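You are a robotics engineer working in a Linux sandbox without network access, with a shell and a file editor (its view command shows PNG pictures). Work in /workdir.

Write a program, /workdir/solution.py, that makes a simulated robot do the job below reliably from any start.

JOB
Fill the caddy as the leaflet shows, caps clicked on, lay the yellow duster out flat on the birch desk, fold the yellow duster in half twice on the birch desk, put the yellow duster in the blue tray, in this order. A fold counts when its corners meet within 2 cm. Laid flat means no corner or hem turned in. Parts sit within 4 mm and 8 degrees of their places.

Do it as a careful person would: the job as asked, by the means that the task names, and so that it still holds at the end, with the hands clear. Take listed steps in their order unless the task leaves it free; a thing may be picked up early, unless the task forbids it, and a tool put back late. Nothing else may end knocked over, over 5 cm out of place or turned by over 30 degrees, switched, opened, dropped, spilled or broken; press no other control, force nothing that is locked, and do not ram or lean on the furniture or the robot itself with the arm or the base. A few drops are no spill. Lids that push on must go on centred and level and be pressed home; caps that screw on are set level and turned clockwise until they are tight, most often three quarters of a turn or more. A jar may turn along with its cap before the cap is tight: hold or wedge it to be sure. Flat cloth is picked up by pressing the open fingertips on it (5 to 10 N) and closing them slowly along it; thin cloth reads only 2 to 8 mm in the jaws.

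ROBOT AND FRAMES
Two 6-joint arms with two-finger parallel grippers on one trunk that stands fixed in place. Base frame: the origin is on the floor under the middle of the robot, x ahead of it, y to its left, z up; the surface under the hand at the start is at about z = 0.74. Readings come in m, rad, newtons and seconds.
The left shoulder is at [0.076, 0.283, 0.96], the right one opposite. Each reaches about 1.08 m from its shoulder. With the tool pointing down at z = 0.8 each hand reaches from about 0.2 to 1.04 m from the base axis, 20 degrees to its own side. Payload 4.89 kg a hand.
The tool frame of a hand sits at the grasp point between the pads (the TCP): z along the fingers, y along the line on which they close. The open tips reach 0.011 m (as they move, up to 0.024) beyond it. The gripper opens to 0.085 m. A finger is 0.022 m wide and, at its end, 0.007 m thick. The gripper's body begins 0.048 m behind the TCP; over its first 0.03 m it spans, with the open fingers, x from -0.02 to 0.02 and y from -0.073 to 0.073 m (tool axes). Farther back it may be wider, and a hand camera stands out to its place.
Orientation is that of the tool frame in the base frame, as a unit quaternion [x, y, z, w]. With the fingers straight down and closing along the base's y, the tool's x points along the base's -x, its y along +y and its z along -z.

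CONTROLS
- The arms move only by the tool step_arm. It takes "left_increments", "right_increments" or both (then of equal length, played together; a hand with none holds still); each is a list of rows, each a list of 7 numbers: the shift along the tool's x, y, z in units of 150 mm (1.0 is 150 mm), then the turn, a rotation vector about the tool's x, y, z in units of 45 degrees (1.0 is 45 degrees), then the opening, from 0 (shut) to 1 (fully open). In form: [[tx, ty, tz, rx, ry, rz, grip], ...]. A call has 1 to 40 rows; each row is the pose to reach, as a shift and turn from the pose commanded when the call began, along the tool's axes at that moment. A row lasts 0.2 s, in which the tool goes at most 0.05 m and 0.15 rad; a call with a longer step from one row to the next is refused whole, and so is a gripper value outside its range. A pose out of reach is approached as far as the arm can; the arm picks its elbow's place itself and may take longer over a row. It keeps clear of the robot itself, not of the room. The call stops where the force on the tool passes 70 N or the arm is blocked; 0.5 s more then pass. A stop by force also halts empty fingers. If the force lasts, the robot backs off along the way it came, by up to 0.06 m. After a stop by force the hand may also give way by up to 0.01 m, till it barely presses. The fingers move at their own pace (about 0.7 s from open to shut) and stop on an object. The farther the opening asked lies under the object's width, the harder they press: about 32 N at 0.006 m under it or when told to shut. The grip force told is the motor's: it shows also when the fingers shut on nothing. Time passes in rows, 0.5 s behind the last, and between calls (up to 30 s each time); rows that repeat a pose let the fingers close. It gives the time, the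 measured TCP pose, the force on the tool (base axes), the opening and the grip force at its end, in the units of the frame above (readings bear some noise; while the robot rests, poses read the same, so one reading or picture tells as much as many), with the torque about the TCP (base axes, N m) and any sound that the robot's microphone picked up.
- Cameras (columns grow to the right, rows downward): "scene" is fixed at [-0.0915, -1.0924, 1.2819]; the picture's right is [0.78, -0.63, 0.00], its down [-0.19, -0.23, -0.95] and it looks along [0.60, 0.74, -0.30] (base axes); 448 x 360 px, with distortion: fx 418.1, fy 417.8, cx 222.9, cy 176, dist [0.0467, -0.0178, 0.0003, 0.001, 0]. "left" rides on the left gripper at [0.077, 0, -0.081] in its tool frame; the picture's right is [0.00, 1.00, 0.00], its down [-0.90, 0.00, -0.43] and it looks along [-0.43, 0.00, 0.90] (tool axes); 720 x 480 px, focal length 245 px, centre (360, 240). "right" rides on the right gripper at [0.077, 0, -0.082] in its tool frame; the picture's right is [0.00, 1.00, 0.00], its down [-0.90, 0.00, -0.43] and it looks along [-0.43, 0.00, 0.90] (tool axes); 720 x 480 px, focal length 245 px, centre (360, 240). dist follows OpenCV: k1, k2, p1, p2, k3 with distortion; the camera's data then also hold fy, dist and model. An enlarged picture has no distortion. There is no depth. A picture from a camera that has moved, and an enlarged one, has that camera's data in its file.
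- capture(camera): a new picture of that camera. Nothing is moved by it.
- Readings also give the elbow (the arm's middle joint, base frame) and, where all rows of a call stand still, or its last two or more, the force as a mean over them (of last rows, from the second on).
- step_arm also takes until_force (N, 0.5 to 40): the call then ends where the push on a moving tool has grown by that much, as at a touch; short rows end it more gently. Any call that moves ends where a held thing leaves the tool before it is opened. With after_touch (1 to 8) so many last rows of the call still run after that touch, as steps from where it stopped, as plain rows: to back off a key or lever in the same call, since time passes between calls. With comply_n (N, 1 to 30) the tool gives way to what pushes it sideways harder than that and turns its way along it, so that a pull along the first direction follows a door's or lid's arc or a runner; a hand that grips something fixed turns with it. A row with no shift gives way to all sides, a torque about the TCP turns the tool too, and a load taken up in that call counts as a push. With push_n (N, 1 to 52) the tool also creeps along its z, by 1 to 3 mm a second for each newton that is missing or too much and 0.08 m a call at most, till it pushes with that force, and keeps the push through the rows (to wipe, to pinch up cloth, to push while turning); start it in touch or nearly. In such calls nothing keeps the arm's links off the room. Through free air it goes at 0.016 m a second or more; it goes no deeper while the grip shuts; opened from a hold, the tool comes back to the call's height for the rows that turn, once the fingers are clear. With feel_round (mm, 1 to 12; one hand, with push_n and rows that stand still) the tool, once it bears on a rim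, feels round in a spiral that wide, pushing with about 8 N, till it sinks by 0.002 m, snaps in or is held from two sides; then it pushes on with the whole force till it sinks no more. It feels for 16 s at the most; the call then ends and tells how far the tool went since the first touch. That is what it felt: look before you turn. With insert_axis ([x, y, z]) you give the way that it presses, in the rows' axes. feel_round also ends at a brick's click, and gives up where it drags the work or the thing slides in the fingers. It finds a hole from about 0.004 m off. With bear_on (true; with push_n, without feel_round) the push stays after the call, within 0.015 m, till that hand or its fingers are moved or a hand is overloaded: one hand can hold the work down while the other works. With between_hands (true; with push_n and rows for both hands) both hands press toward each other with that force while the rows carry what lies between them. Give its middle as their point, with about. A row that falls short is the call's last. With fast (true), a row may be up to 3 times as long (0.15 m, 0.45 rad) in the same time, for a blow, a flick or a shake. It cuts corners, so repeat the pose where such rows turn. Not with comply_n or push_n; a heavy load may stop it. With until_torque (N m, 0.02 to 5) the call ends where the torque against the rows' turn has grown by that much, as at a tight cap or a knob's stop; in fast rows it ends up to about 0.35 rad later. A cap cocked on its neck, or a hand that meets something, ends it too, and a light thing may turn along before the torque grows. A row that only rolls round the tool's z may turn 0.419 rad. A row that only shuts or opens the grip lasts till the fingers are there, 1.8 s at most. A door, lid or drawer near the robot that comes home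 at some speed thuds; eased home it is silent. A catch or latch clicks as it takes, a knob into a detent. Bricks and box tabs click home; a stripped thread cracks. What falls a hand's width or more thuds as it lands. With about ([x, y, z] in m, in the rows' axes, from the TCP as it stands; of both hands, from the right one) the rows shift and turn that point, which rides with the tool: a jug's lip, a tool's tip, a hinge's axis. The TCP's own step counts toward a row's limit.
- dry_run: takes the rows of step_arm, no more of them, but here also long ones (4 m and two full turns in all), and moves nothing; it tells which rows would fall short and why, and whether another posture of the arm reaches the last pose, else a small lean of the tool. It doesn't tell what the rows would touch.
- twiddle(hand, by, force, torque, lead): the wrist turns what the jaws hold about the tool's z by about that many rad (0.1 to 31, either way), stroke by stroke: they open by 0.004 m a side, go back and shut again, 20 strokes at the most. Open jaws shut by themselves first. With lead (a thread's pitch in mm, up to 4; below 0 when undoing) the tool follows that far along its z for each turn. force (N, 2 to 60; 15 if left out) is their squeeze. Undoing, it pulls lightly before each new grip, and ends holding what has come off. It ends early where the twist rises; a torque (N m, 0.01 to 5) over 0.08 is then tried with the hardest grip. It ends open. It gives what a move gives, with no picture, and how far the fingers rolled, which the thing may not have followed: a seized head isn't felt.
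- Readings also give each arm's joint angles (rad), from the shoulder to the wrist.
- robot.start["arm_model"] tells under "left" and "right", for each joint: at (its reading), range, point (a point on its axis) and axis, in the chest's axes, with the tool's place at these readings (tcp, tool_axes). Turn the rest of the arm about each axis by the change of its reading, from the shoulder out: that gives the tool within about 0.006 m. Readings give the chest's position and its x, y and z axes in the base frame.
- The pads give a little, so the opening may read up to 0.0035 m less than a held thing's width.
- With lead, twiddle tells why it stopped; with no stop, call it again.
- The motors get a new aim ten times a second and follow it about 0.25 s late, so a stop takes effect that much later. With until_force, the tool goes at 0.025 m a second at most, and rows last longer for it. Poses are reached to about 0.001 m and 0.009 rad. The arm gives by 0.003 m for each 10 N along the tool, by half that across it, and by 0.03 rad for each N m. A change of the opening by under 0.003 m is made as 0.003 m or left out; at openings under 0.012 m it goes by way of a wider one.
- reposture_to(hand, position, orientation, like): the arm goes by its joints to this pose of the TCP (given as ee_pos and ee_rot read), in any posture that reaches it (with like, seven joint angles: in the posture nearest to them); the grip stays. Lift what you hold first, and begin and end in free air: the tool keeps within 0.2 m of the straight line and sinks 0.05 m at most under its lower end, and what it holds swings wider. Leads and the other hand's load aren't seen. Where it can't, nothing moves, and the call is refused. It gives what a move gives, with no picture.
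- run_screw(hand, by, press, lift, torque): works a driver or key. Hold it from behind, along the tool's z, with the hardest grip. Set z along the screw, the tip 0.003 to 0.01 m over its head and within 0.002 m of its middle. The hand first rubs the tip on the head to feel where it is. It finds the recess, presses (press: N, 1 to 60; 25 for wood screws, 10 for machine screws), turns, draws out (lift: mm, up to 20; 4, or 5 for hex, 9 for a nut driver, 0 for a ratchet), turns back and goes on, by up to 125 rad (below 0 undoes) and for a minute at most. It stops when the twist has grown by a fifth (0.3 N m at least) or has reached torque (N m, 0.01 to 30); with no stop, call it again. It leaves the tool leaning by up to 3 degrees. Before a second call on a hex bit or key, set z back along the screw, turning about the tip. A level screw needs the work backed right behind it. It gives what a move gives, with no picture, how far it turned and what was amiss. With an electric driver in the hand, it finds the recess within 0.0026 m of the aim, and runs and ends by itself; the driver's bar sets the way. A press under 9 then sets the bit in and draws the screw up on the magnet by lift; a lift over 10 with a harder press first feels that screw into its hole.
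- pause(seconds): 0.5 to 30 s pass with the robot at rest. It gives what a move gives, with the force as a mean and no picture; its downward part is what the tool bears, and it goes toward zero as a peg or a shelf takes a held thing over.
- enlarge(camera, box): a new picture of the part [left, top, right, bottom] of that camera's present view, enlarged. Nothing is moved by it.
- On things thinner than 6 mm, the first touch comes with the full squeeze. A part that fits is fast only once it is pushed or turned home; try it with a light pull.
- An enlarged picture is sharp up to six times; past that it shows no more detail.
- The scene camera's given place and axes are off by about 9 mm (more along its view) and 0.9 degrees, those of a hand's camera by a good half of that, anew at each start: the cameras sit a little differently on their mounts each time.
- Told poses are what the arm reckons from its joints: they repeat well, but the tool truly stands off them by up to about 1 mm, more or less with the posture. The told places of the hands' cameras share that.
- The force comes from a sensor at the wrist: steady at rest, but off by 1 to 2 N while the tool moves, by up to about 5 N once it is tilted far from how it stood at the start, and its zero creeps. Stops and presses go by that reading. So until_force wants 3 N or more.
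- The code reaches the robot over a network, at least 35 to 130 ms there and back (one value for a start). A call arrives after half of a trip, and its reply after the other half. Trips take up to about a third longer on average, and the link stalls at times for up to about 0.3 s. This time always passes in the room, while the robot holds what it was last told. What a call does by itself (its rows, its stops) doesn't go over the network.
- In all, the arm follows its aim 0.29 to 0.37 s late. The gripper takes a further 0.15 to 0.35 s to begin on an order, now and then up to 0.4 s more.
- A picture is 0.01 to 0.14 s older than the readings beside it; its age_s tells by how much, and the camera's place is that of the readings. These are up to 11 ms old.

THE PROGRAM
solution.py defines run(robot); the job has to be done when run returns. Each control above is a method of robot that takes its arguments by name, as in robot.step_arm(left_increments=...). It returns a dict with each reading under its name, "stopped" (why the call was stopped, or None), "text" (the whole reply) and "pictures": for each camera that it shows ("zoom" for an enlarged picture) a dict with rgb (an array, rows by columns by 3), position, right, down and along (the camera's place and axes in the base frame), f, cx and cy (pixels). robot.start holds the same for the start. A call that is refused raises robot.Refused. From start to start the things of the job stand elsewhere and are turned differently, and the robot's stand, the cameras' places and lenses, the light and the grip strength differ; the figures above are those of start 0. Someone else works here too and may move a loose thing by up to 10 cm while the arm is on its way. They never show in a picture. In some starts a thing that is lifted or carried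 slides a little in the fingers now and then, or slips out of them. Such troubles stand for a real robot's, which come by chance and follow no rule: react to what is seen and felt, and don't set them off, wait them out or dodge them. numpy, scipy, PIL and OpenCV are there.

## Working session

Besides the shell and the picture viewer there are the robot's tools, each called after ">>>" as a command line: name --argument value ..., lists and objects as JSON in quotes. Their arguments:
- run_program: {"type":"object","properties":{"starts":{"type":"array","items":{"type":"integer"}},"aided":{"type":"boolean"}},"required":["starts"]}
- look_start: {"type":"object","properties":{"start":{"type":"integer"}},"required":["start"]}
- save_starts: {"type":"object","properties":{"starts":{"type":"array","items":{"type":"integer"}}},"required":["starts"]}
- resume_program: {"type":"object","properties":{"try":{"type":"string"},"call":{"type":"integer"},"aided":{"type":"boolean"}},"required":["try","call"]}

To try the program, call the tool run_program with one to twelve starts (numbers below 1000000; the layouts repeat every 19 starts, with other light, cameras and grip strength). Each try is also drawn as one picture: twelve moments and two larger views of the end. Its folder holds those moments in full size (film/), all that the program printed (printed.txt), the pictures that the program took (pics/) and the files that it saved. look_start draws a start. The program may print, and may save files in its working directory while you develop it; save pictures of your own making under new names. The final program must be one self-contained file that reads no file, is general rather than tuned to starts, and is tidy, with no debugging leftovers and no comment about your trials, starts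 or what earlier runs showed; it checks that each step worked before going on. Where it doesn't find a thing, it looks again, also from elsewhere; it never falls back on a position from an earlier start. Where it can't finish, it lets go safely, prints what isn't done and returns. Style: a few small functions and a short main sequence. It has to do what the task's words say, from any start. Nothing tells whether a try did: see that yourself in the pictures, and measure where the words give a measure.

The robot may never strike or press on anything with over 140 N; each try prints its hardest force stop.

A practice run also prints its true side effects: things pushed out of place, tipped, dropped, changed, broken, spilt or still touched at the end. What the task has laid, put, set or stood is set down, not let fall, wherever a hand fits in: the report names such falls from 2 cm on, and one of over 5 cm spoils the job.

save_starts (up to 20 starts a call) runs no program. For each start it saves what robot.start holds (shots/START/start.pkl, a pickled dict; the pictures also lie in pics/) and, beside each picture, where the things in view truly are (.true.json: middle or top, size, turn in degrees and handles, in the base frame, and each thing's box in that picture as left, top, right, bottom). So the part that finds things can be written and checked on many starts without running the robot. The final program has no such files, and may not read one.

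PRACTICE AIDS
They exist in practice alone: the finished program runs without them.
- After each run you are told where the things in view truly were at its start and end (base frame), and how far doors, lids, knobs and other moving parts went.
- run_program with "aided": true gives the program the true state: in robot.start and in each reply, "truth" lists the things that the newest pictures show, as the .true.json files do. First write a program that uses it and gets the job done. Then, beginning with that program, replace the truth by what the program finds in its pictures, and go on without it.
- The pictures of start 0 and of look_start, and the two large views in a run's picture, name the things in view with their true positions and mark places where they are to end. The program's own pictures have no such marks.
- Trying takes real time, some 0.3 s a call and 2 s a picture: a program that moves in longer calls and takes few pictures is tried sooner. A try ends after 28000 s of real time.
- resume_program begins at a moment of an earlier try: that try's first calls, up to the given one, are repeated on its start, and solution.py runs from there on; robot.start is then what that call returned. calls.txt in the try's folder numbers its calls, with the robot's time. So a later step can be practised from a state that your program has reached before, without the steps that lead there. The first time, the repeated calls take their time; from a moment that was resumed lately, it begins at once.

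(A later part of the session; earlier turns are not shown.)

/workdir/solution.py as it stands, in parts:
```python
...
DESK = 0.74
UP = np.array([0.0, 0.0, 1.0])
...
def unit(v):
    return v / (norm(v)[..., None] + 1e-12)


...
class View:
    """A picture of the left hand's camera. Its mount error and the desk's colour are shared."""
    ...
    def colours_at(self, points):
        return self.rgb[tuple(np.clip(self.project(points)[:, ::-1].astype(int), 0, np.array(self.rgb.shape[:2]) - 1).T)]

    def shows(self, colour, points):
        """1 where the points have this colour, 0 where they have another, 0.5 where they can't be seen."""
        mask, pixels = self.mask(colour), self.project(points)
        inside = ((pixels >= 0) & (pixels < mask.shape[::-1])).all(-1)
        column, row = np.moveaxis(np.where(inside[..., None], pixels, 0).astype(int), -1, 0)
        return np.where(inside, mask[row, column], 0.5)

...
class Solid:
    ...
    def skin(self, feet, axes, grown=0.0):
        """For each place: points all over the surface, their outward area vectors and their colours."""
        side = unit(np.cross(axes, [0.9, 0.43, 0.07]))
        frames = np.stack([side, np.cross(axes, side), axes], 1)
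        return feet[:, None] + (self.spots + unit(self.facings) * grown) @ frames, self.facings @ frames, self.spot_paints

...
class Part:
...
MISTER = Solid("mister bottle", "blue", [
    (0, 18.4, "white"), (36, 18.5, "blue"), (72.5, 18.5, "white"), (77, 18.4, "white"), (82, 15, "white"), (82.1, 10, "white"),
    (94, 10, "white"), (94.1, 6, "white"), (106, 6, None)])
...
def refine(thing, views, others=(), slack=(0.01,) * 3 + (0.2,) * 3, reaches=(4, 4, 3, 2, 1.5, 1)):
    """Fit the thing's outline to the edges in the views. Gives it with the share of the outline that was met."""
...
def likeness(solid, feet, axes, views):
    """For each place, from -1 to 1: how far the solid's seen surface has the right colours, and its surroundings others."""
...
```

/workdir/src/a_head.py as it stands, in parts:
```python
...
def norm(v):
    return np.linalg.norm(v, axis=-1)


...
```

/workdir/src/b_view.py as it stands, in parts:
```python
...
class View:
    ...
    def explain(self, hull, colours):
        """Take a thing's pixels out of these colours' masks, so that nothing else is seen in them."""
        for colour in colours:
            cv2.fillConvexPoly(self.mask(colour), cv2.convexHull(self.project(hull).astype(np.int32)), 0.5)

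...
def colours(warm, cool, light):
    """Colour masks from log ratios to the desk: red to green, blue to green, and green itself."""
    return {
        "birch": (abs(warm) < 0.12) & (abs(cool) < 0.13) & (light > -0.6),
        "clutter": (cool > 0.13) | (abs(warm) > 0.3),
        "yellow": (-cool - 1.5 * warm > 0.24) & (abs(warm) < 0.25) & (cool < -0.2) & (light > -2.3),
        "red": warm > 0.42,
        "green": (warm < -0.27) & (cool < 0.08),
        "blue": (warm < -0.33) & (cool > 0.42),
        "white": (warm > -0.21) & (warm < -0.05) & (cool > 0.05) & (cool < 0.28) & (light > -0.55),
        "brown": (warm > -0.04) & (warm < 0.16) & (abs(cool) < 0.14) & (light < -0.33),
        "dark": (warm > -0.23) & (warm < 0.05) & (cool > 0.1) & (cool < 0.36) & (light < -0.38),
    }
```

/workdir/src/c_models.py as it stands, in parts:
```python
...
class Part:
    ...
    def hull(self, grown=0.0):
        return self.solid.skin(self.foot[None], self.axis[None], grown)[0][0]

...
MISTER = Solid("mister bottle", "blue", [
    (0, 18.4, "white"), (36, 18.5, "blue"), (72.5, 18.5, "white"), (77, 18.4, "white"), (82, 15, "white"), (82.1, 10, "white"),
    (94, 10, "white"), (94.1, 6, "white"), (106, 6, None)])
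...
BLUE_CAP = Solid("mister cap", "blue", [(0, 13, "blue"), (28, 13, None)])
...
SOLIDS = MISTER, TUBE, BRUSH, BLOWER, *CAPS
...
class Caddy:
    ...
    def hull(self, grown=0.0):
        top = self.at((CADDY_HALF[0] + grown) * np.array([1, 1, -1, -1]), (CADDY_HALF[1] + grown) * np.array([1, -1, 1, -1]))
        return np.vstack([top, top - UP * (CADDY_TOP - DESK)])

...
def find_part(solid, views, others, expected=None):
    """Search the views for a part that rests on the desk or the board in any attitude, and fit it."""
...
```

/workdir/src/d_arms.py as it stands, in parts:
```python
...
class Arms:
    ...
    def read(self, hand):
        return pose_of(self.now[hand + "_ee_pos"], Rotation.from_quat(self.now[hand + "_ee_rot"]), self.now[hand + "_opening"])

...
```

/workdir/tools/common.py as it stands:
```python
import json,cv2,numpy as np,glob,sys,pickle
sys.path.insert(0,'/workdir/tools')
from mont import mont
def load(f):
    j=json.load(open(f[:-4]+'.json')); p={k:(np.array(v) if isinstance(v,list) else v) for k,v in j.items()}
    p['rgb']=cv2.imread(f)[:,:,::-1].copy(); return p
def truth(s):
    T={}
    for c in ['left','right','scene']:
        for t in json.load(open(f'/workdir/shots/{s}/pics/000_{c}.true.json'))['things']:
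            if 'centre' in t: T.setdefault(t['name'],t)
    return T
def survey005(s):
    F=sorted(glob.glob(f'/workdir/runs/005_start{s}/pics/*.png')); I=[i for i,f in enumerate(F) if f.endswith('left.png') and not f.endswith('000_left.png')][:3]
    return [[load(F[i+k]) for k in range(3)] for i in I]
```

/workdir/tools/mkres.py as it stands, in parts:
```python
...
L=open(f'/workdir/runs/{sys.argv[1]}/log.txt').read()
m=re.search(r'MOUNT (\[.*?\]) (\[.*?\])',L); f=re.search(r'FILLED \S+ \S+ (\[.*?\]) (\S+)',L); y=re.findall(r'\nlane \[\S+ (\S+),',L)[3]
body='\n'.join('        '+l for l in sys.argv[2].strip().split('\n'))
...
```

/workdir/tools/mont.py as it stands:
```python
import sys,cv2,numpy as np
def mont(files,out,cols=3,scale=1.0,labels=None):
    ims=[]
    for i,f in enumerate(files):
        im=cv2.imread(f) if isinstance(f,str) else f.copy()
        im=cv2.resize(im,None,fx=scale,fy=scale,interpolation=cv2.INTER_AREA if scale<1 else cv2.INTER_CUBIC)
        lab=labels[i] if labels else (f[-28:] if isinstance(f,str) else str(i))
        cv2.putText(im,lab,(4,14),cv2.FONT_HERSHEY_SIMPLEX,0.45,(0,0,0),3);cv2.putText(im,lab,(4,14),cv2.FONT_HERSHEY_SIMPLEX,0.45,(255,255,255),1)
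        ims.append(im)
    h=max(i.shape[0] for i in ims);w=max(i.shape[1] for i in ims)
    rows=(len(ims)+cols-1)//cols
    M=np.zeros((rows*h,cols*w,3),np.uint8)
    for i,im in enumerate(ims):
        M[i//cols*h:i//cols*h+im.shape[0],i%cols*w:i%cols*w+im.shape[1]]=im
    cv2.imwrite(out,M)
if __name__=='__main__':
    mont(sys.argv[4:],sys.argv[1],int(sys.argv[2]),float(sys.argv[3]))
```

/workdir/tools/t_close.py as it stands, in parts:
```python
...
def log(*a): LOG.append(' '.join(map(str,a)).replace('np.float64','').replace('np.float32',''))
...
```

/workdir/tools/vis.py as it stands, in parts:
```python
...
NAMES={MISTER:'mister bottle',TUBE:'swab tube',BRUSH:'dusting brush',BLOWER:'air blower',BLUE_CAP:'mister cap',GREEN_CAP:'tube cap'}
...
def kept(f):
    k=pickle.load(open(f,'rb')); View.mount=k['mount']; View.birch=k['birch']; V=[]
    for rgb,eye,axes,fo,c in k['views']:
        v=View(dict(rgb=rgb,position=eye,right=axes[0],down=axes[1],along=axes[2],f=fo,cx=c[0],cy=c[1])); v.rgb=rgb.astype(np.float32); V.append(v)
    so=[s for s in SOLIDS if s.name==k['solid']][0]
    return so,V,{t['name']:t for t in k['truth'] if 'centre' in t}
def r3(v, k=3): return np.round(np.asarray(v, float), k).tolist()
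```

```bash
cd /workdir; sed -n 62,100p runs/032_start5/log.txt | cut -c1-210; ls runs/032_start5/pics | tail -30 | tr '\n' ' '; ls runs/032_start5/film
```

```text
  #47 t=108.9 re=201 l n=17 aim=[0.641, 0.641, 0.903, 0.0, 0.0, 0.0, 0.053] d=[-0.2, -0.0, 0.1] F=[0.4, 0.3, 0.4] op=0.0529 gf=0.0  
still 1.23 [-1.0, -0.0, 1.1]
  #49 t=113.6 re=209 l n=19 aim=[0.641, 0.641, 0.81, 0.0, -0.0, 0.0, 0.053] d=[-0.3, -0.2, -0.1] F=[0.1, 0.6, 0.5] op=0.0529 gf=0.1  
  #50 t=115.6 re=211 l n=3 aim=[0.641, 0.641, 0.81, 0.0, -0.002, 0.0, 0.0] d=[-0.1, -0.1, 0.1] F=[0.1, 0.2, 0.9] op=0.0367 gf=34.6  
  #51 t=116.9 re=214 l n=3 aim=[0.641, 0.641, 0.84, 0.0, -0.002, 0.0, 0.0] d=[-0.2, -0.2, -0.8] F=[0.3, 0.2, -1.3] op=0.0367 gf=34.4  
  #52 t=118.7 re=218 l n=18 aim=[0.715, 0.52, 0.95, 0.004, 0.001, 1.745, 0.0] d=[-66.7, 109.2, 0.6] F=[0.5, 0.2, -0.4] op=0.0 gf=22.2  STOP stopped in row 6 (left hand): the held thing left the tool; the comman
  #53 t=122.2 re=222 l n=14 aim=[0.74, 0.438, 0.95, 0.0, 0.0, 2.0, 0.085] d=[0.3, -0.3, 0.1] F=[0.0, 0.5, 0.4] op=0.0853 gf=0.1  
  #55 t=126.1 re=227 l n=15 aim=[0.711, 0.456, 0.95, 0.0, 0.0, 0.0, 0.085] d=[0.3, 0.2, -0.1] F=[0.5, 0.1, 0.1] op=0.0853 gf=0.0  
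  #57 t=130.0 re=233 l n=15 aim=[0.74, 0.474, 0.95, 0.0, 0.0, -2.0, 0.085] d=[0.1, 0.2, -0.6] F=[0.0, 0.2, -0.1] op=0.0853 gf=0.0  
CMP tracked 0.99 caddy [0.731, 0.456, 0.774] [-0.7, -0.6] 0.2
  #59 t=135.2 re=243 l n=21 aim=[0.608, 0.38, 1.083, -0.0, 0.0, 0.833, 0.085] d=[-0.2, -0.7, 0.7] F=[0.5, 0.4, 0.0] op=0.0853 gf=0.1  
  #60 t=136.8 re=245 l n=4 aim=[0.582, 0.361, 1.11, 0.0, 0.0, 1.4, 0.085] d=[0.1, 0.2, -0.2] F=[0.6, -0.1, -0.2] op=0.0853 gf=0.1  
  #62 t=139.9 re=249 l n=11 aim=[0.54, 0.41, 1.11, 0.0, 0.0, 0.0, 0.085] d=[-0.2, 0.0, 0.3] F=[0.6, 0.0, -0.1] op=0.0853 gf=0.1  
  #64 t=143.0 re=254 l n=11 aim=[0.582, 0.459, 1.11, 0.0, 0.0, -1.4, 0.085] d=[0.3, -0.3, -0.1] F=[-0.1, -0.1, 0.0] op=0.0853 gf=0.0  
find air blower [((0.69), 6), ((1.34), 75), ((1.66), 88), ((-0.4), 121)]
CMP survey air blower [0.56, 0.24, 0.763] [0.1, -0.2, 0.3] tilt 88 85
find mister bottle [((0.56), 0), ((0.61), 32), ((0.6), 32), ((-0.19), 26)]
find swab tube [((1.49), 1), ((1.48), 1), ((1.35), 162), ((1.24), 164)]
CMP survey swab tube [0.542, 0.494, 0.791] [-1.7, 0.8, 1.0] tilt 1 0
find brush [((1.41), 0), ((0.3), 31), ((0.58), 88), ((0.4), 87)]
CMP survey brush [0.59, 0.415, 0.802] [-1.1, 1.5, 0.5] tilt 0 0
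find mister cap [((1.7), 19), ((1.7), 19), ((1.7), 19), ((1.12), 93), ((1.26), 83), ((1.28), 83), ((1.14), 89), ((0.83), 89), ((0.59), 82)]
mouth [0.65, 1.04]
CMP survey mister cap [0.451, 0.512, 0.759] [-0.7, -0.9, 2.2] tilt 19 18
find tube cap [((1.88), 1), ((1.88), 1), ((1.49), 85), ((1.52), 86), ((1.52), 88), ((1.51), 86), ((1.51), 96), ((1.47), 90), ((1.51), 84)]
mouth [0.65, 0.65]
CMP survey tube cap [0.483, 0.444, 0.759] [-1.1, 0.2, 1.7] tilt 1 0
  #66 t=156.7 re=276 l n=21 aim=[0.581, 0.278, 1.11, 0.0, 0.0, 1.382, 0.085] d=[-0.1, -0.4, -0.4] F=[0.2, 1.0, 0.2] op=0.0853 gf=0.0  
  #67 t=158.1 re=278 l n=3 aim=[0.581, 0.251, 1.11, 0.0, 0.0, 1.8, 0.085] d=[0.4, -0.6, -0.5] F=[0.1, 0.6, 0.2] op=0.0853 gf=0.0  
  #69 t=161.2 re=283 l n=11 aim=[0.524, 0.281, 1.11, 0.0, 0.0, 0.4, 0.085] d=[-0.1, 0.5, 0.0] F=[0.3, 0.0, -0.1] op=0.0853 gf=0.0  
  #71 t=164.2 re=287 l n=11 aim=[0.543, 0.342, 1.11, 0.0, 0.0, -1.0, 0.085] d=[-0.1, 0.1, -0.2] F=[-0.3, 0.5, -0.1] op=0.0853 gf=0.1  
find air blower [((0.59), 1), ((1.16), 62), ((1.83), 87), ((-0.4), 104)]
CMP survey air blower [0.56, 0.24, 0.764] [-0.3, -0.1, 1.0] tilt 87 85
find mister bottle [((0.33), 1), ((0.19), 42), ((0.09), 65), ((-0.09), 53)]
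find swab tube [((1.0), 2), ((0.99), 2), ((1.22), 149), ((1.03), 160)]
CMP survey swab tube [0.487, 0.433, 0.791] [-55.9, -61.3, 8.1] tilt 149 0
find brush [((1.32), 1), ((0.36), 37), ((0.33), 38), ((0.05), 36)]
CMP survey brush [0.589, 0.415, 0.802] [-1.8, 1.1, 0.4] tilt 1 0
find mister cap [((1.3), 19), ((1.3), 18), ((0.89), 39), ((0.89), 92), ((0.94), 90), ((0.83), 85), ((0.67), 89), ((0.29), 87), ((0.48), 79)]
079_zoom.json 079_zoom.png 082_zoom.json 082_zoom.png 084_zoom.json 084_zoom.png 088_zoom.json 088_zoom.png 090_zoom.json 090_zoom.png 092_zoom.json 092_zoom.png 095_zoom.json 095_zoom.png 097_zoom.json 097_zoom.png 099_zoom.json 099_zoom.png 103_zoom.json 103_zoom.png 105_zoom.json 105_zoom.png 107_zoom.json 107_zoom.png 110_zoom.json 110_zoom.png 112_zoom.json 112_zoom.png 114_zoom.json 114_zoom.png 00_0s.png
01_12s.png
02_29s.png
03_49s.png
04_63s.png
05_75s.png
06_97s.png
07_116s.png
08_130s.png
09_157s.png
10_219s.png
11_235s.png
```

View /workdir/runs/032_start5/film.png

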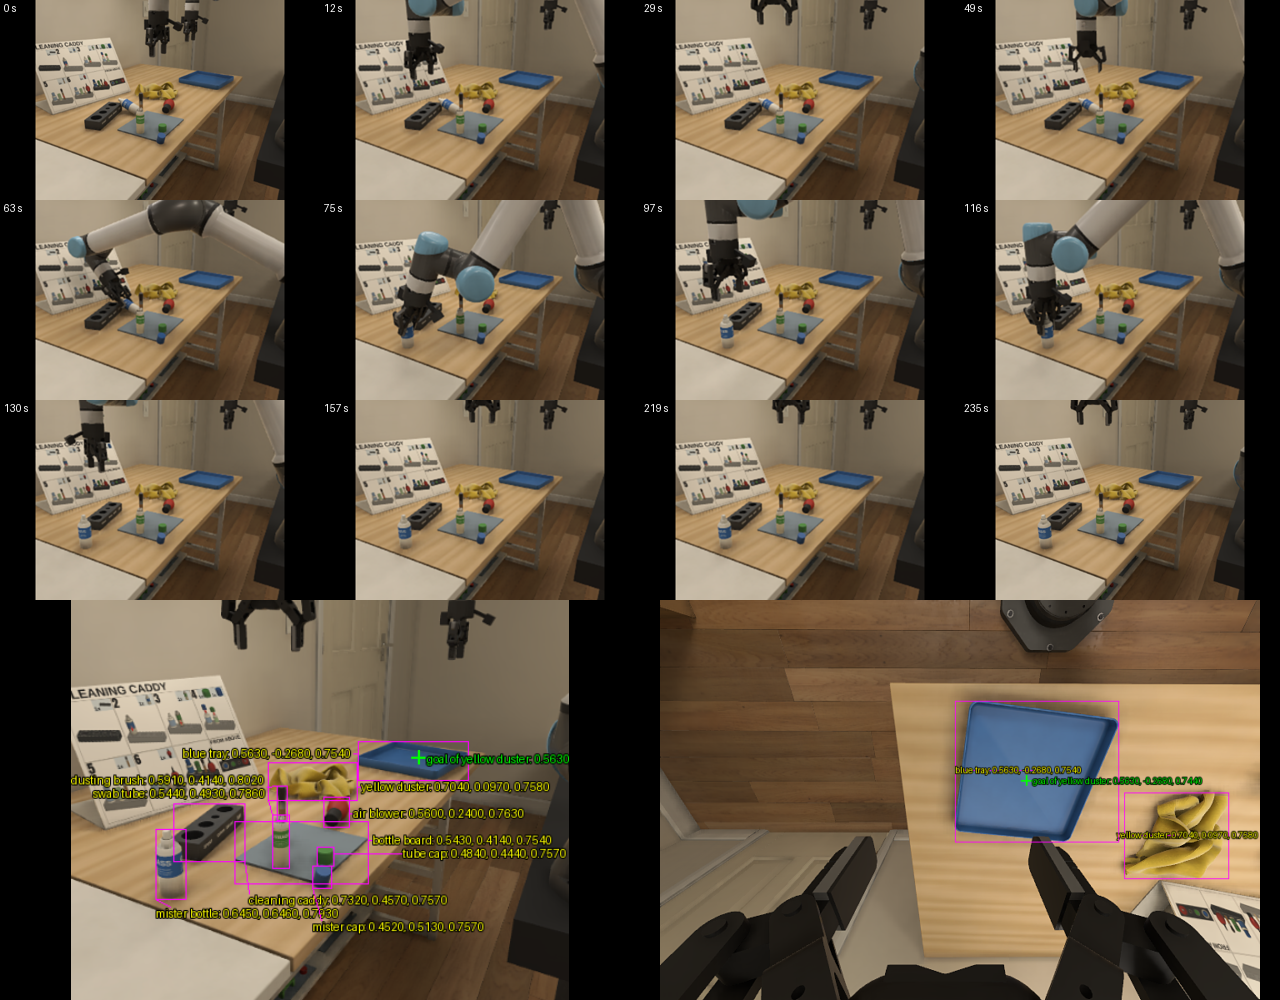

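```bash
cd /workdir; ls runs/032_start5/pics | grep png | tr '\n' ' '; python3 tools/mont.py view/m.png 3 0.85 $(ls runs/032_start5/pics/*.png | sed -n '19,21p;26,34p')
```

```text
000_left.png 000_right.png 000_scene.png 003_zoom.png 006_zoom.png 008_zoom.png 011_zoom.png 013_zoom.png 016_zoom.png 019_zoom.png 021_zoom.png 024_zoom.png 027_zoom.png 029_zoom.png 032_zoom.png 035_zoom.png 048_zoom.png 050_zoom.png 053_zoom.png 055_zoom.png 058_zoom.png 060_zoom.png 063_zoom.png 071_zoom.png 073_zoom.png 076_zoom.png 079_zoom.png 082_zoom.png 084_zoom.png 088_zoom.png 090_zoom.png 092_zoom.png 095_zoom.png 097_zoom.png 099_zoom.png 103_zoom.png 105_zoom.png 107_zoom.png 110_zoom.png 112_zoom.png 114_zoom.png 
```

View /workdir/view/m.png

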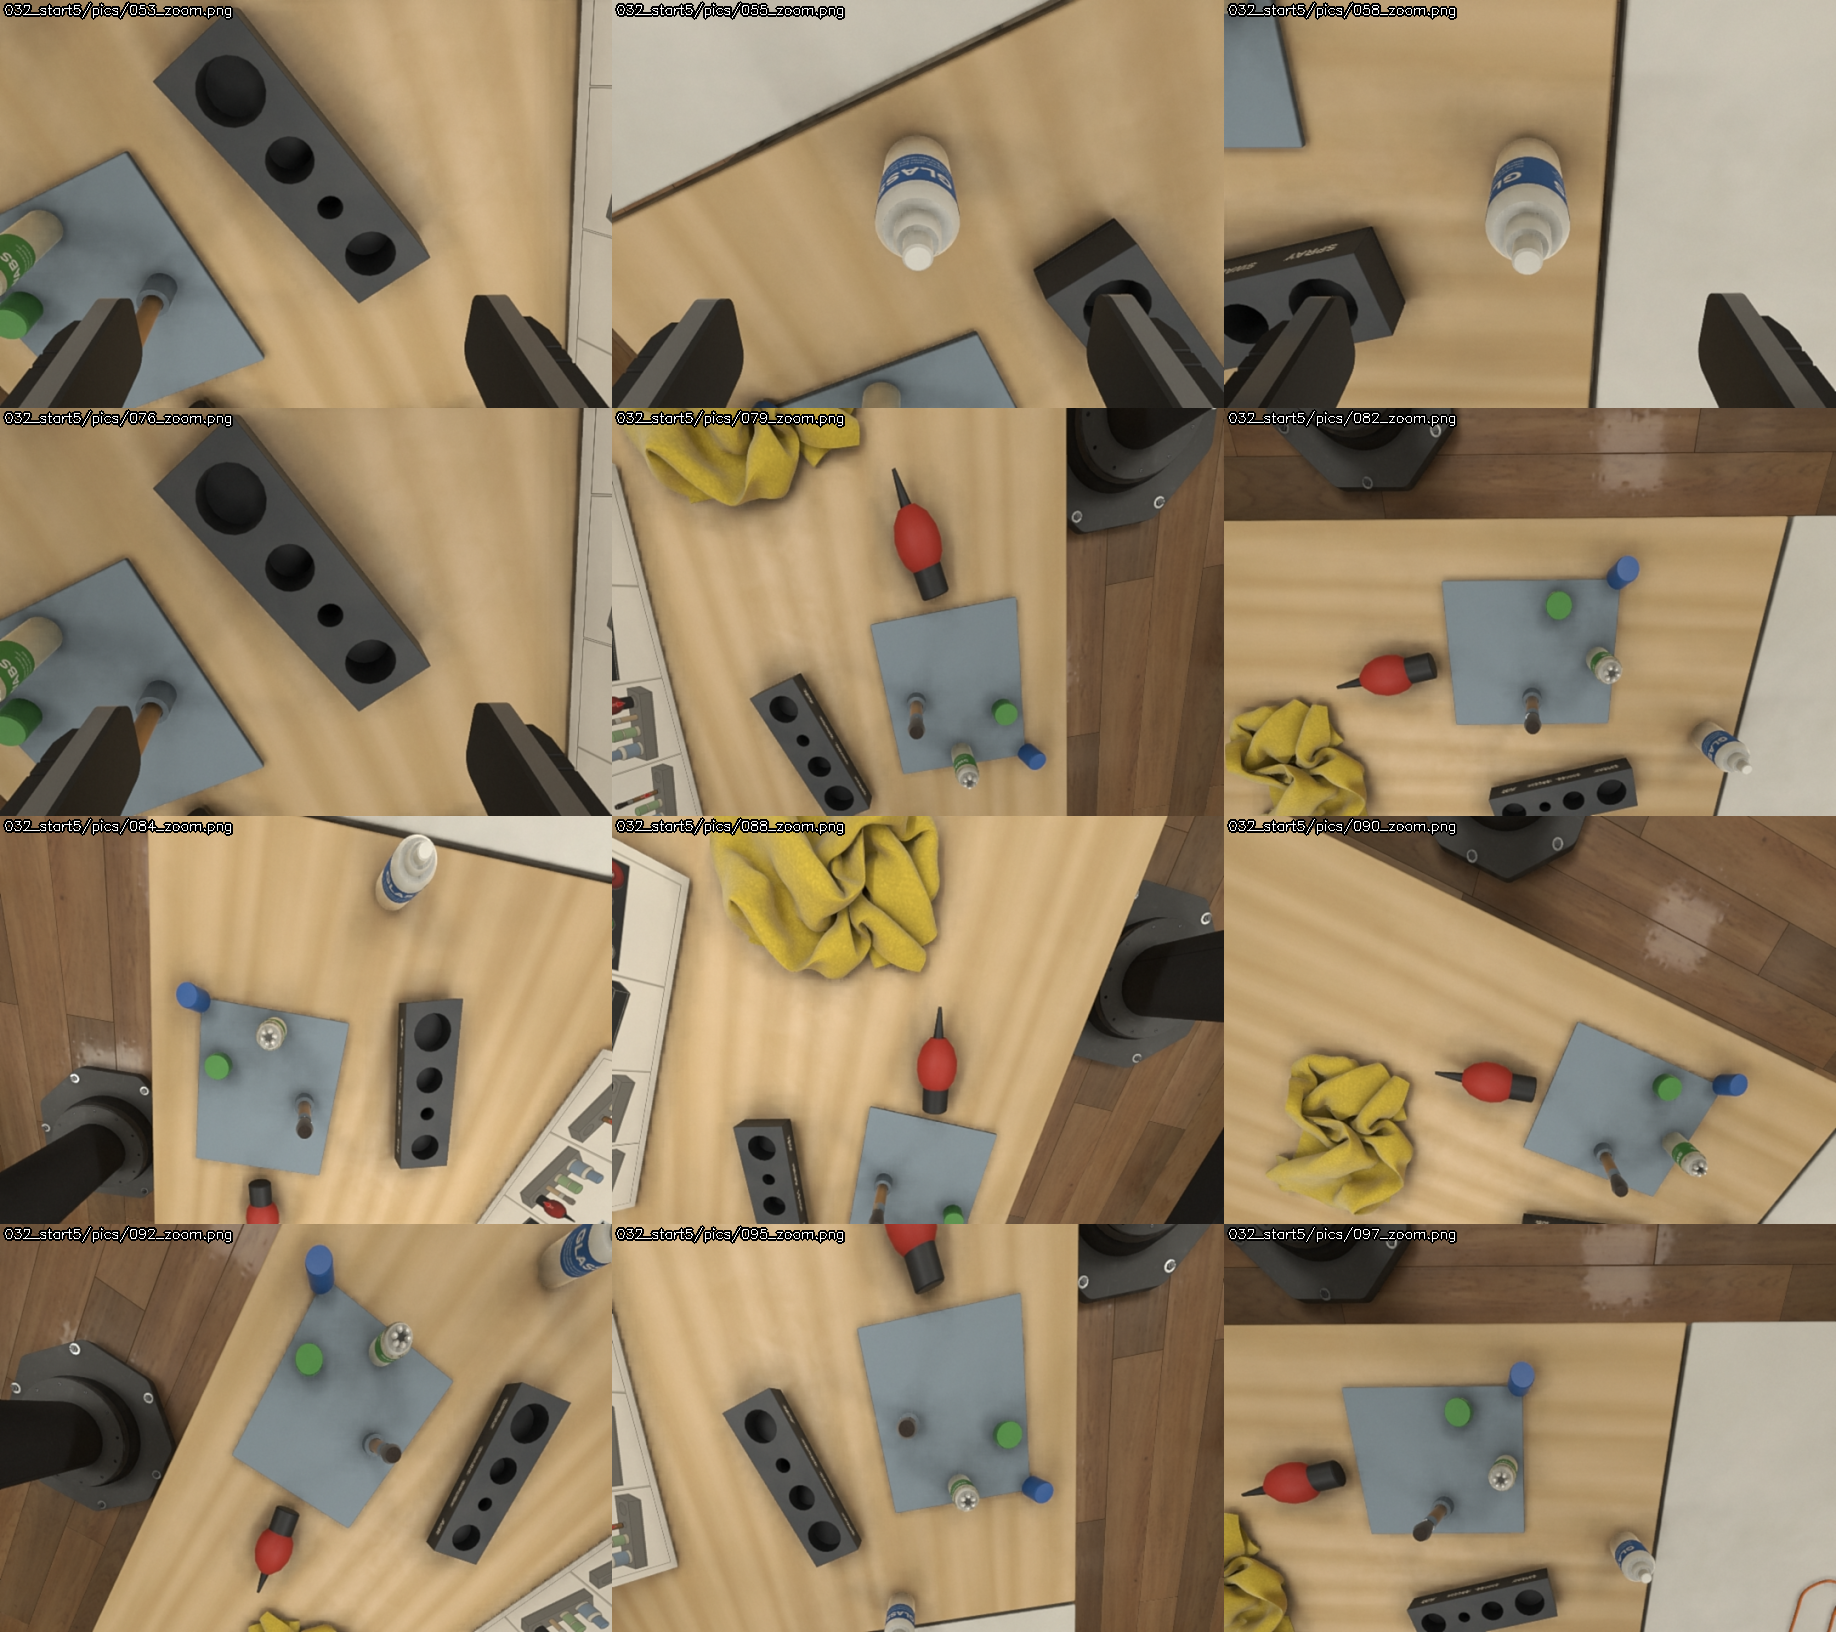

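```bash
cd /workdir; cat tools/t_close.py | head -40; cat > tools/t_why.py <<'E'
import sys,pickle,os,numpy as np,cv2
os.chdir('/tmp'); sys.path.insert(0,'/workdir')
import solution as S
from solution import *
def load(f):
    d=pickle.load(open(f,'rb')); View.mount=d['mount']; View.birch=d['birch']; vs=[]
    for rgb,eye,axes,ff,c in d['views']:
        v=View.__new__(View); v.rgb=rgb.astype(np.float32); v.told_eye=eye; v.told_axes=axes; v.f=ff; v.centre=c; v.masks={}; vs.append(v)
    return d,vs
if __name__=='__main__':
    d,vs=load('/workdir/runs/032_start5/v02.pkl')
    p=Part(MISTER,np.array([0.641,0.641,DESK]),UP)
    p,met=refine(p,vs); print(met,likeness(MISTER,p.foot[None],p.axis[None],vs))
    (pts,),(fac,),paints=MISTER.skin(p.foot[None],p.axis[None])
    for v in vs:
        for lo,hi in((0,.036),(.037,.072),(.073,.082),(.083,.11)):
            m=(fac@unit(v.eye-p.foot)>0)&(MISTER.spots[:,2]>=lo)&(MISTER.spots[:,2]<=hi)
            c=np.log((v.colours_at(pts[m])+4)/(View.birch+4))
            print(lo,np.percentile(c[:,0]-c[:,1],[15,50,85]).round(2),np.percentile(c[:,2]-c[:,1],[15,50,85]).round(2),np.percentile(c[:,1],[15,50,85]).round(2),v.shows('white',pts[m]).mean().round(2),v.shows('blue',pts[m]).mean().round(2))
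E
python3 tools/t_why.py; grep -h "^find" runs/032_start*/log.txt | python3 -c "
import sys,re,collections
D=collections.defaultdict(list)
for l in sys.stdin:
    n=l[5:l.index('[')].strip(); r=sorted([float(x) for x in re.findall(r'\(\((-?[0-9.]+)\)',l)])
    D[n].append(r[-1])
for n,v in D.items(): print(n,len(v),sorted(v)[:14])"
```

```text
exec(open('/workdir/tools/vis.py').read())
LOG=[]
def log(*a): LOG.append(' '.join(map(str,a)).replace('np.float64','').replace('np.float32',''))
import time
for f in sorted(glob.glob(f'/workdir/runs/{sys.argv[1]}/v*.pkl')):
    so,V,T=kept(f); t=T[NAMES[so]]; LOG.clear(); t0=time.time()
    for k,o in T.items():
        s2=[s for s in SOLIDS if NAMES[s]==k and s is not so]
        if s2 and o['tilt']<5:
            for v in V: v.explain(Part(s2[0],np.array(o['centre'])-UP*s2[0].length/2,UP).hull(0.003),{*s2[0].paints,'dark'}-{None})
    p=find_part(so,V,[]); L=so.length if so is not TUBE else 0.081
    print(f[14:],np.round((p.at(L/2)-t['centre'])*1e3,1),round(np.degrees(p.tilt)),t['tilt'],round(time.time()-t0,1),' '.join(LOG)[5:])
0.7519776 [0.24075277]
0 [-0.08 -0.04 -0.01] [0.05 0.08 0.18] [-0.45 -0.22 -0.1 ] 0.16 0.0
0.037 [-0.37 -0.24 -0.15] [0.31 0.48 0.56] [-0.72 -0.58 -0.28] 0.07 0.24
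0.073 [-0.12 -0.11 -0.1 ] [0.19 0.21 0.23] [-0.06  0.01  0.06] 1.0 0.0
0.083 [-0.14 -0.12 -0.12] [0.2  0.21 0.24] [-0.12 -0.04  0.18] 1.0 0.0
0 [-0.07 -0.03  0.  ] [0.03 0.06 0.16] [-0.44 -0.23 -0.14] 0.09 0.0
0.037 [-0.51 -0.26 -0.13] [0.29 0.46 0.64] [-0.88 -0.7  -0.43] 0.09 0.36
0.073 [-0.12 -0.11 -0.09] [0.17 0.2  0.22] [-0.16 -0.03  0.08] 1.0 0.0
0.083 [-0.14 -0.12 -0.1 ] [0.18 0.21 0.24] [-0.2  -0.1   0.14] 1.0 0.0
0 [-0.06 -0.03  0.  ] [0.03 0.06 0.16] [-0.44 -0.27 -0.14] 0.04 0.0
0.037 [-0.4  -0.28 -0.12] [0.29 0.48 0.6 ] [-0.82 -0.72 -0.34] 0.09 0.29
0.073 [-0.13 -0.12 -0.11] [0.19 0.21 0.23] [-0.1  -0.02  0.1 ] 1.0 0.0
0.083 [-0.14 -0.13 -0.11] [0.2  0.22 0.23] [-0.15 -0.04  0.18] 1.0 0.0
air blower 32 [1.12, 1.37, 1.4, 1.41, 1.43, 1.45, 1.45, 1.46, 1.47, 1.48, 1.48, 1.51, 1.52, 1.53]
mister bottle 33 [0.33, 0.61, 0.65, 0.71, 0.73, 0.86, 0.89, 0.99, 1.07, 1.11, 1.17, 1.19, 1.21, 1.22]
swab tube 29 [1.22, 1.41, 1.41, 1.42, 1.46, 1.48, 1.49, 1.49, 1.49, 1.5, 1.52, 1.52, 1.52, 1.53]
brush 30 [0.71, 1.14, 1.22, 1.28, 1.3, 1.32, 1.32, 1.35, 1.36, 1.41, 1.41, 1.44, 1.45, 1.45]
mister cap 32 [1.25, 1.3, 1.31, 1.62, 1.64, 1.65, 1.67, 1.67, 1.68, 1.68, 1.7, 1.7, 1.7, 1.72]
tube cap 29 [0.83, 0.98, 1.59, 1.61, 1.67, 1.76, 1.78, 1.79, 1.8, 1.81, 1.81, 1.81, 1.82, 1.83]
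```

```bash
cd /workdir; cat tools/vis.py; cat tools/t_find.py; ls runs/032_start*/v*.pkl | wc -l
```

```text
import sys; sys.path.insert(0,'/workdir/tools')
from common import *
exec(''.join(open(f'/workdir/src/{n}.py').read() for n in ('a_head','b_view','c_models')))
_i=View.__init__
def _init(self,p,place=None,turn=None):
    _i(self,p,np.array(p['position'])-CAMERA,Rotation.identity())
View.__init__=_init
NAMES={MISTER:'mister bottle',TUBE:'swab tube',BRUSH:'dusting brush',BLOWER:'air blower',BLUE_CAP:'mister cap',GREEN_CAP:'tube cap'}
def draw(view,things,col=(0,255,255)):
    im=np.clip(view.rgb[:,:,::-1],0,255).astype(np.uint8).copy()
    for t in things:
        s=sighted(t,view,[o for o in things if o is not t],0.001)
        if s:
            for u in view.project(s[1]): cv2.circle(im,tuple(u.astype(int)),0,col,-1)
    return im
PAL=dict(birch=(120,170,200),yellow=(0,255,255),red=(0,0,255),green=(0,200,0),blue=(255,0,0),white=(255,255,255),brown=(0,80,160),dark=(60,0,60))
def classes(view):
    im=np.full(view.rgb.shape,128,np.uint8)
    for k,c in PAL.items(): im[view.mask(k)>0]=c
    return im
def birch_of(v):
    g=np.stack(np.meshgrid(np.linspace(.48,.85,30),np.linspace(0,.6,30),[DESK]),-1).reshape(-1,3); u=v.project(g).astype(int)
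    u=u[(u>=0).all(1)&(u[:,0]<720)&(u[:,1]<290)]
    return np.median(v.rgb[u[:,1],u[:,0]],0)
def kept(f):
    k=pickle.load(open(f,'rb')); View.mount=k['mount']; View.birch=k['birch']; V=[]
    for rgb,eye,axes,fo,c in k['views']:
        v=View(dict(rgb=rgb,position=eye,right=axes[0],down=axes[1],along=axes[2],f=fo,cx=c[0],cy=c[1])); v.rgb=rgb.astype(np.float32); V.append(v)
    so=[s for s in SOLIDS if s.name==k['solid']][0]
    return so,V,{t['name']:t for t in k['truth'] if 'centre' in t}
def r3(v, k=3): return np.round(np.asarray(v, float), k).tolist()
exec(open('/workdir/tools/vis.py').read())
import time
LOG=[]
def log(*a): LOG.append(' '.join(map(str,a)).replace('np.float64','').replace('np.float32',''))
ims=[]
for s in map(int,sys.argv[1:]):
    S=survey005(s); View.mount=np.zeros(6); View.birch=birch_of(View(S[0][0])); T=truth(s); t0=time.time()
    V=[View(v[0]) for v in S]
    c=calibrate([View(v[1]) for v in S]); met=0
    if c is None: print(s,'FAIL',LOG[-4:]); continue
    print(s,'caddy',np.round((c.middle[:2]-T['cleaning caddy']['centre'][:2])*1e3,1),round(np.degrees(wrap(c.yaw-np.radians(T['cleaning caddy']['yaw']))),1),LOG[-1][-20:],round(time.time()-t0,1))
    O=[c]; [v.explain(c.hull(0.008),('dark','brown')) for v in V]
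    for so in (BLOWER,MISTER,TUBE,BRUSH,BLUE_CAP,GREEN_CAP):
        p=find_part(so,V,O); t=T[NAMES[so]]
        if p is None: print('   MISSING',LOG[-1]); continue
        [v.explain(p.hull(0.002),{*so.paints,'dark'}-{None}) for v in V]; O.append(p); e=p.at(so.length/2)-t['centre']
        if norm(e)>0.007 or abs(np.degrees(p.tilt)-t['tilt'])>10: print('   ',np.round(e*1e3,1),t['tilt'],LOG[-1])
    ims.append(draw(V[1],O)[40:320,170:570])
mont(ims,'/workdir/view/m.png',4,1)
77
```

```bash
cd /workdir; cat runs/032_start5/pics/084_zoom.json | head -c 600; echo; cat > tools/t_var.py <<'E'
exec(open('/workdir/tools/vis.py').read())
import json,re,time
from PIL import Image
LOG=[]
def log(*a): LOG.append(' '.join(map(str,a)).replace('np.float64','').replace('np.float32',''))
def pic(run,n):
    j=json.load(open(f'/workdir/runs/{run}/pics/{n:03d}_zoom.json')); j['rgb']=np.array(Image.open(f'/workdir/runs/{run}/pics/{n:03d}_zoom.png').convert('RGB')); return View(j)
def setup(run):
    m=re.search(r'MOUNT (\[.*?\]) (\[.*?\])',open(f'/workdir/runs/{run}/log.txt').read()); View.mount=np.array(eval(m[1])); View.birch=np.array(eval(m[2]))
out=[]
for f in sorted(glob.glob('/workdir/runs/032*/v*.pkl')):
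    so,V,T=kept(f)
    if so not in (MISTER,BLUE_CAP): continue
    t=T[NAMES[so]]; LOG.clear()
    for k,o in T.items():
        s2=[s for s in SOLIDS if NAMES[s]==k and s is not so]
        if s2 and o['tilt']<5:
            for v in V: v.explain(Part(s2[0],np.array(o['centre'])-UP*s2[0].length/2,UP).hull(0.003),{*s2[0].paints,'dark'}-{None})
    p=find_part(so,V,[]); r=max(map(float,re.findall(r'\(\((-?[0-9.]+)\)',LOG[0])))
    out.append((so.name[7:10],r,p and round(1e3*norm(p.middle-t['centre']),1)))
print(' '.join(f'{a}:{b}/{c}' for a,b,c in sorted(out,key=lambda o:o[:2])))
setup('032_start5')
for ns in ((79,82,84),(88,90,92),(95,97,99),(103,105,107),(110,112,114)):
    LOG.clear(); p=find_part(MISTER,[pic('032_start5',n) for n in ns],[]); print(LOG[0],p and r3(p.middle))
E
python3 tools/t_var.py
```

```text
{"position": [0.5679, 0.5349, 1.1911], "right": [0.9858, 0.1677, 0.0001], "down": [0.1515, -0.8907, 0.4285], "along": [0.072, -0.4224, -0.9035], "f": 420.7, "cx": 360.0, "cy": 411.4, "age_s": 0.04}
bot:0.99/0.9 bot:1.08/0.9 bot:1.16/1.7 bot:1.22/0.8 bot:1.22/0.8 bot:1.26/0.9 bot:1.28/0.7 bot:1.35/1.6 bot:1.4/1.0 bot:1.41/1.2 bot:1.43/1.1 bot:1.44/1.1 bot:1.53/1.5 bot:1.54/0.4 bot:1.56/0.8 bot:1.59/0.7 cap:1.25/1.6 cap:1.31/1.1 cap:1.65/0.6 cap:1.66/1.6 cap:1.66/0.2 cap:1.67/1.0 cap:1.68/0.8 cap:1.72/1.1 cap:1.75/0.7 cap:1.79/0.8 cap:1.82/1.0 cap:1.84/0.9 cap:1.87/1.4 cap:1.95/0.9
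find mister bottle [((0.56), 0), ((0.61), 32), ((0.61), 32), ((-0.17), 26)] None
find mister bottle [((0.34), 1), ((0.11), 49), ((-0.05), 89), ((-0.13), 67)] None
find mister bottle [((0.75), 0), ((0.68), 5), ((0.57), 33), ((-0.31), 31)] None
find mister bottle [((0.56), 1), ((0.53), 38), ((0.66), 31), ((-0.24), 26)] None
find mister bottle [((0.58), 1), ((0.7), 24), ((0.63), 33), ((-0.2), 25)] None
```

```bash
cd /workdir; cp src/b_view.py /tmp/b0.py; cp src/c_models.py /tmp/c0.py
sed -i 's|"blue": (warm < -0.33) & (cool > 0.42),|"blue": (cool > 0.42) \& (warm < -0.33) \| (cool > 0.39) \& (warm < -0.12) \& (light < -0.45),|' src/b_view.py; grep blue src/b_view.py; python3 tools/t_var.py
sed -i 's|(0, 18.4, "white"), (36, 18.5, "blue")|(0, 18.4, None), (36, 18.5, "blue")|' src/c_models.py;  python3 tools/t_var.py
```

```text
            red, green, blue = np.log((self.rgb + 4) / (View.birch + 4)).transpose(2, 0, 1)
            for name, mask in colours(red - green, blue - green, green).items():
    """Colour masks from log ratios to the desk: red to green, blue to green, and green itself."""
        "blue": (cool > 0.42) & (warm < -0.33) | (cool > 0.39) & (warm < -0.12) & (light < -0.45),
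bot:1.19/1.7 bot:1.21/0.9 bot:1.22/0.9 bot:1.32/0.8 bot:1.34/0.7 bot:1.36/0.9 bot:1.37/0.8 bot:1.44/1.6 bot:1.48/1.1 bot:1.53/1.2 bot:1.54/1.5 bot:1.55/1.0 bot:1.55/1.1 bot:1.55/0.4 bot:1.59/0.8 bot:1.6/0.7 cap:1.61/1.6 cap:1.71/1.1 cap:1.79/1.1 cap:1.79/1.0 cap:1.83/0.6 cap:1.84/1.6 cap:1.86/0.8 cap:1.86/0.7 cap:1.86/0.8 cap:1.88/1.0 cap:1.9/1.4 cap:1.91/0.9 cap:1.91/0.2 cap:1.97/0.9
find mister bottle [((0.72), 0), ((0.74), 18), ((0.77), 25), ((-0.12), 25)] None
find mister bottle [((0.36), 1), ((0.21), 42), ((-0.1), 124), ((-0.29), 108)] None
find mister bottle [((0.93), 0), ((0.93), 0), ((0.93), 0), ((0.93), 0)] [0.642, 0.646, 0.795]
find mister bottle [((0.74), 1), ((0.69), 30), ((0.69), 29), ((-0.19), 26)] None
find mister bottle [((0.75), 1), ((0.78), 24), ((0.78), 24), ((-0.16), 25)] None
bot:1.46/1.8 bot:1.46/0.9 bot:1.47/1.5 bot:1.49/0.7 bot:1.49/0.9 bot:1.51/0.4 bot:1.52/0.8 bot:1.52/1.6 bot:1.52/0.9 bot:1.53/0.7 bot:1.55/1.1 bot:1.56/0.9 bot:1.59/0.8 bot:1.59/1.1 bot:1.6/1.0 bot:1.61/1.2 cap:1.61/1.6 cap:1.71/1.1 cap:1.79/1.1 cap:1.79/1.0 cap:1.83/0.6 cap:1.84/1.6 cap:1.86/0.8 cap:1.86/0.7 cap:1.86/0.8 cap:1.88/1.0 cap:1.9/1.4 cap:1.91/0.9 cap:1.91/0.2 cap:1.97/0.9
find mister bottle [((0.86), 0), ((0.86), 0), ((0.52), 151), ((-0.16), 166)] [0.642, 0.646, 0.794]
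find mister bottle [((0.41), 1), ((0.41), 1), ((0.46), 138), ((-0.31), 133)] None
find mister bottle [((1.12), 0), ((1.12), 0), ((1.03), 6), ((1.12), 0)] [0.642, 0.646, 0.795]
find mister bottle [((0.89), 1), ((0.75), 30), ((0.48), 148), ((-0.14), 149)] [0.642, 0.645, 0.796]
find mister bottle [((0.92), 1), ((0.83), 9), ((0.4), 152), ((-0.14), 167)] [0.642, 0.646, 0.794]
```

```bash
cd /workdir; cat tools/flatstat.py; python3 tools/flatstat.py 032 2>&1 | cut -c1-170 | head -70
```

```text
import pickle,numpy as np,sys,os,glob,ast,re
os.chdir('/tmp'); sys.path.insert(0,'/workdir')
from solution import *
rows=[]
for run in sys.argv[1:]:
  for f in glob.glob(f'/workdir/runs/{run}_start*/o*.pkl'):
    o,d,*v=pickle.load(open(f,'rb'))
    if not d or area(o)<0.9*SIDE**2: continue
    c=corners_of(o); C=np.array(d['own_corners']); sides=norm(np.roll(c,-1,0)-c)
    missing=norm((o[:,None]-c)[...,:2]).min(0)
    terr=norm((c[:,None]-C)[...,:2]).min(1)
    dev=np.array([cv2.pointPolygonTest(c[:,:2].astype(np.float32)*1000,tuple(map(float,p[:2]*1000)),True) for p in o])
    near=norm((o[:,None]-c)[...,:2]).min(1)<0.05
    rows.append((round(terr.max()*1e3),f.split('/')[-2][:3]+'/'+f.split('start')[1][:-4],d['lies_open'],round((d['top_z']-DESK)*1e3),round((C[:,2].max()-DESK)*1e3),round(1e3*norm(C-np.roll(C,1,0)).min()),'| miss',round(missing.max()*1e3,1),'dev',round(dev.max()),round(dev.min()),'c',round(dev[near].max()),round(dev[near].min()),'side',round(sides.min()*1e3),round(sides.max()*1e3),round(area(o)/SIDE**2,3)))
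for r in sorted(rows):
    if r[7]<16: print(*r)
5 032/6/o28 0.99 11 3 347 | miss 6.7 dev 6 -3 c 6 -2 side 351 354 1.013
8 032/3/o22 1.0 7 4 350 | miss 3.8 dev 2 -3 c 2 -2 side 353 355 1.021
8 032/4/o49 0.98 10 9 336 | miss 9.2 dev 7 -2 c 7 -1 side 350 353 1.0
8 032/7/o24 1.0 9 3 341 | miss 9.0 dev 6 -4 c 6 -1 side 351 358 1.016
8 032/9/o27 0.98 12 6 344 | miss 9.2 dev 7 -3 c 7 -2 side 350 354 1.006
10 032/8/o22 0.99 10 6 347 | miss 5.5 dev 4 -4 c 4 -4 side 351 353 1.011
11 032/2/o36 0.95 13 5 338 | miss 10.0 dev 6 -9 c 6 -9 side 341 357 0.982
12 032/4/o48 0.96 19 10 331 | miss 15.9 dev 14 -3 c 14 -3 side 344 355 0.987
12 032/6/o42 0.98 15 15 340 | miss 9.4 dev 6 -5 c 6 -5 side 347 353 1.001
15 032/0/o23 0.97 13 6 327 | miss 9.3 dev 6 -6 c 6 -6 side 345 352 0.992
16 032/1/o36 0.95 21 21 324 | miss 9.9 dev 7 -5 c 7 -5 side 339 356 0.973
20 032/4/o22 0.99 17 17 326 | miss 11.1 dev 9 -3 c 9 -3 side 349 354 1.008
23 032/2/o32 0.89 17 4 290 | miss 7.8 dev 7 -7 c 7 -6 side 315 345 0.911
24 032/10/o36 0.96 20 20 325 | miss 11.5 dev 9 -4 c 9 -4 side 342 356 0.987
28 032/2/o35 0.91 20 11 297 | miss 4.3 dev 6 -15 c 5 -15 side 315 355 0.93
29 032/2/o33 0.95 17 2 292 | miss 15.3 dev 11 -6 c 11 -2 side 323 361 0.973
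35 032/6/o40 0.89 24 14 279 | miss 10.6 dev 8 -20 c 8 -20 side 317 361 0.913
36 032/3/o21 0.96 17 2 289 | miss 12.0 dev 9 -6 c 9 -1 side 325 361 0.982
37 032/2/o31 0.91 19 3 276 | miss 15.9 dev 10 -5 c 10 -3 side 307 357 0.941
```

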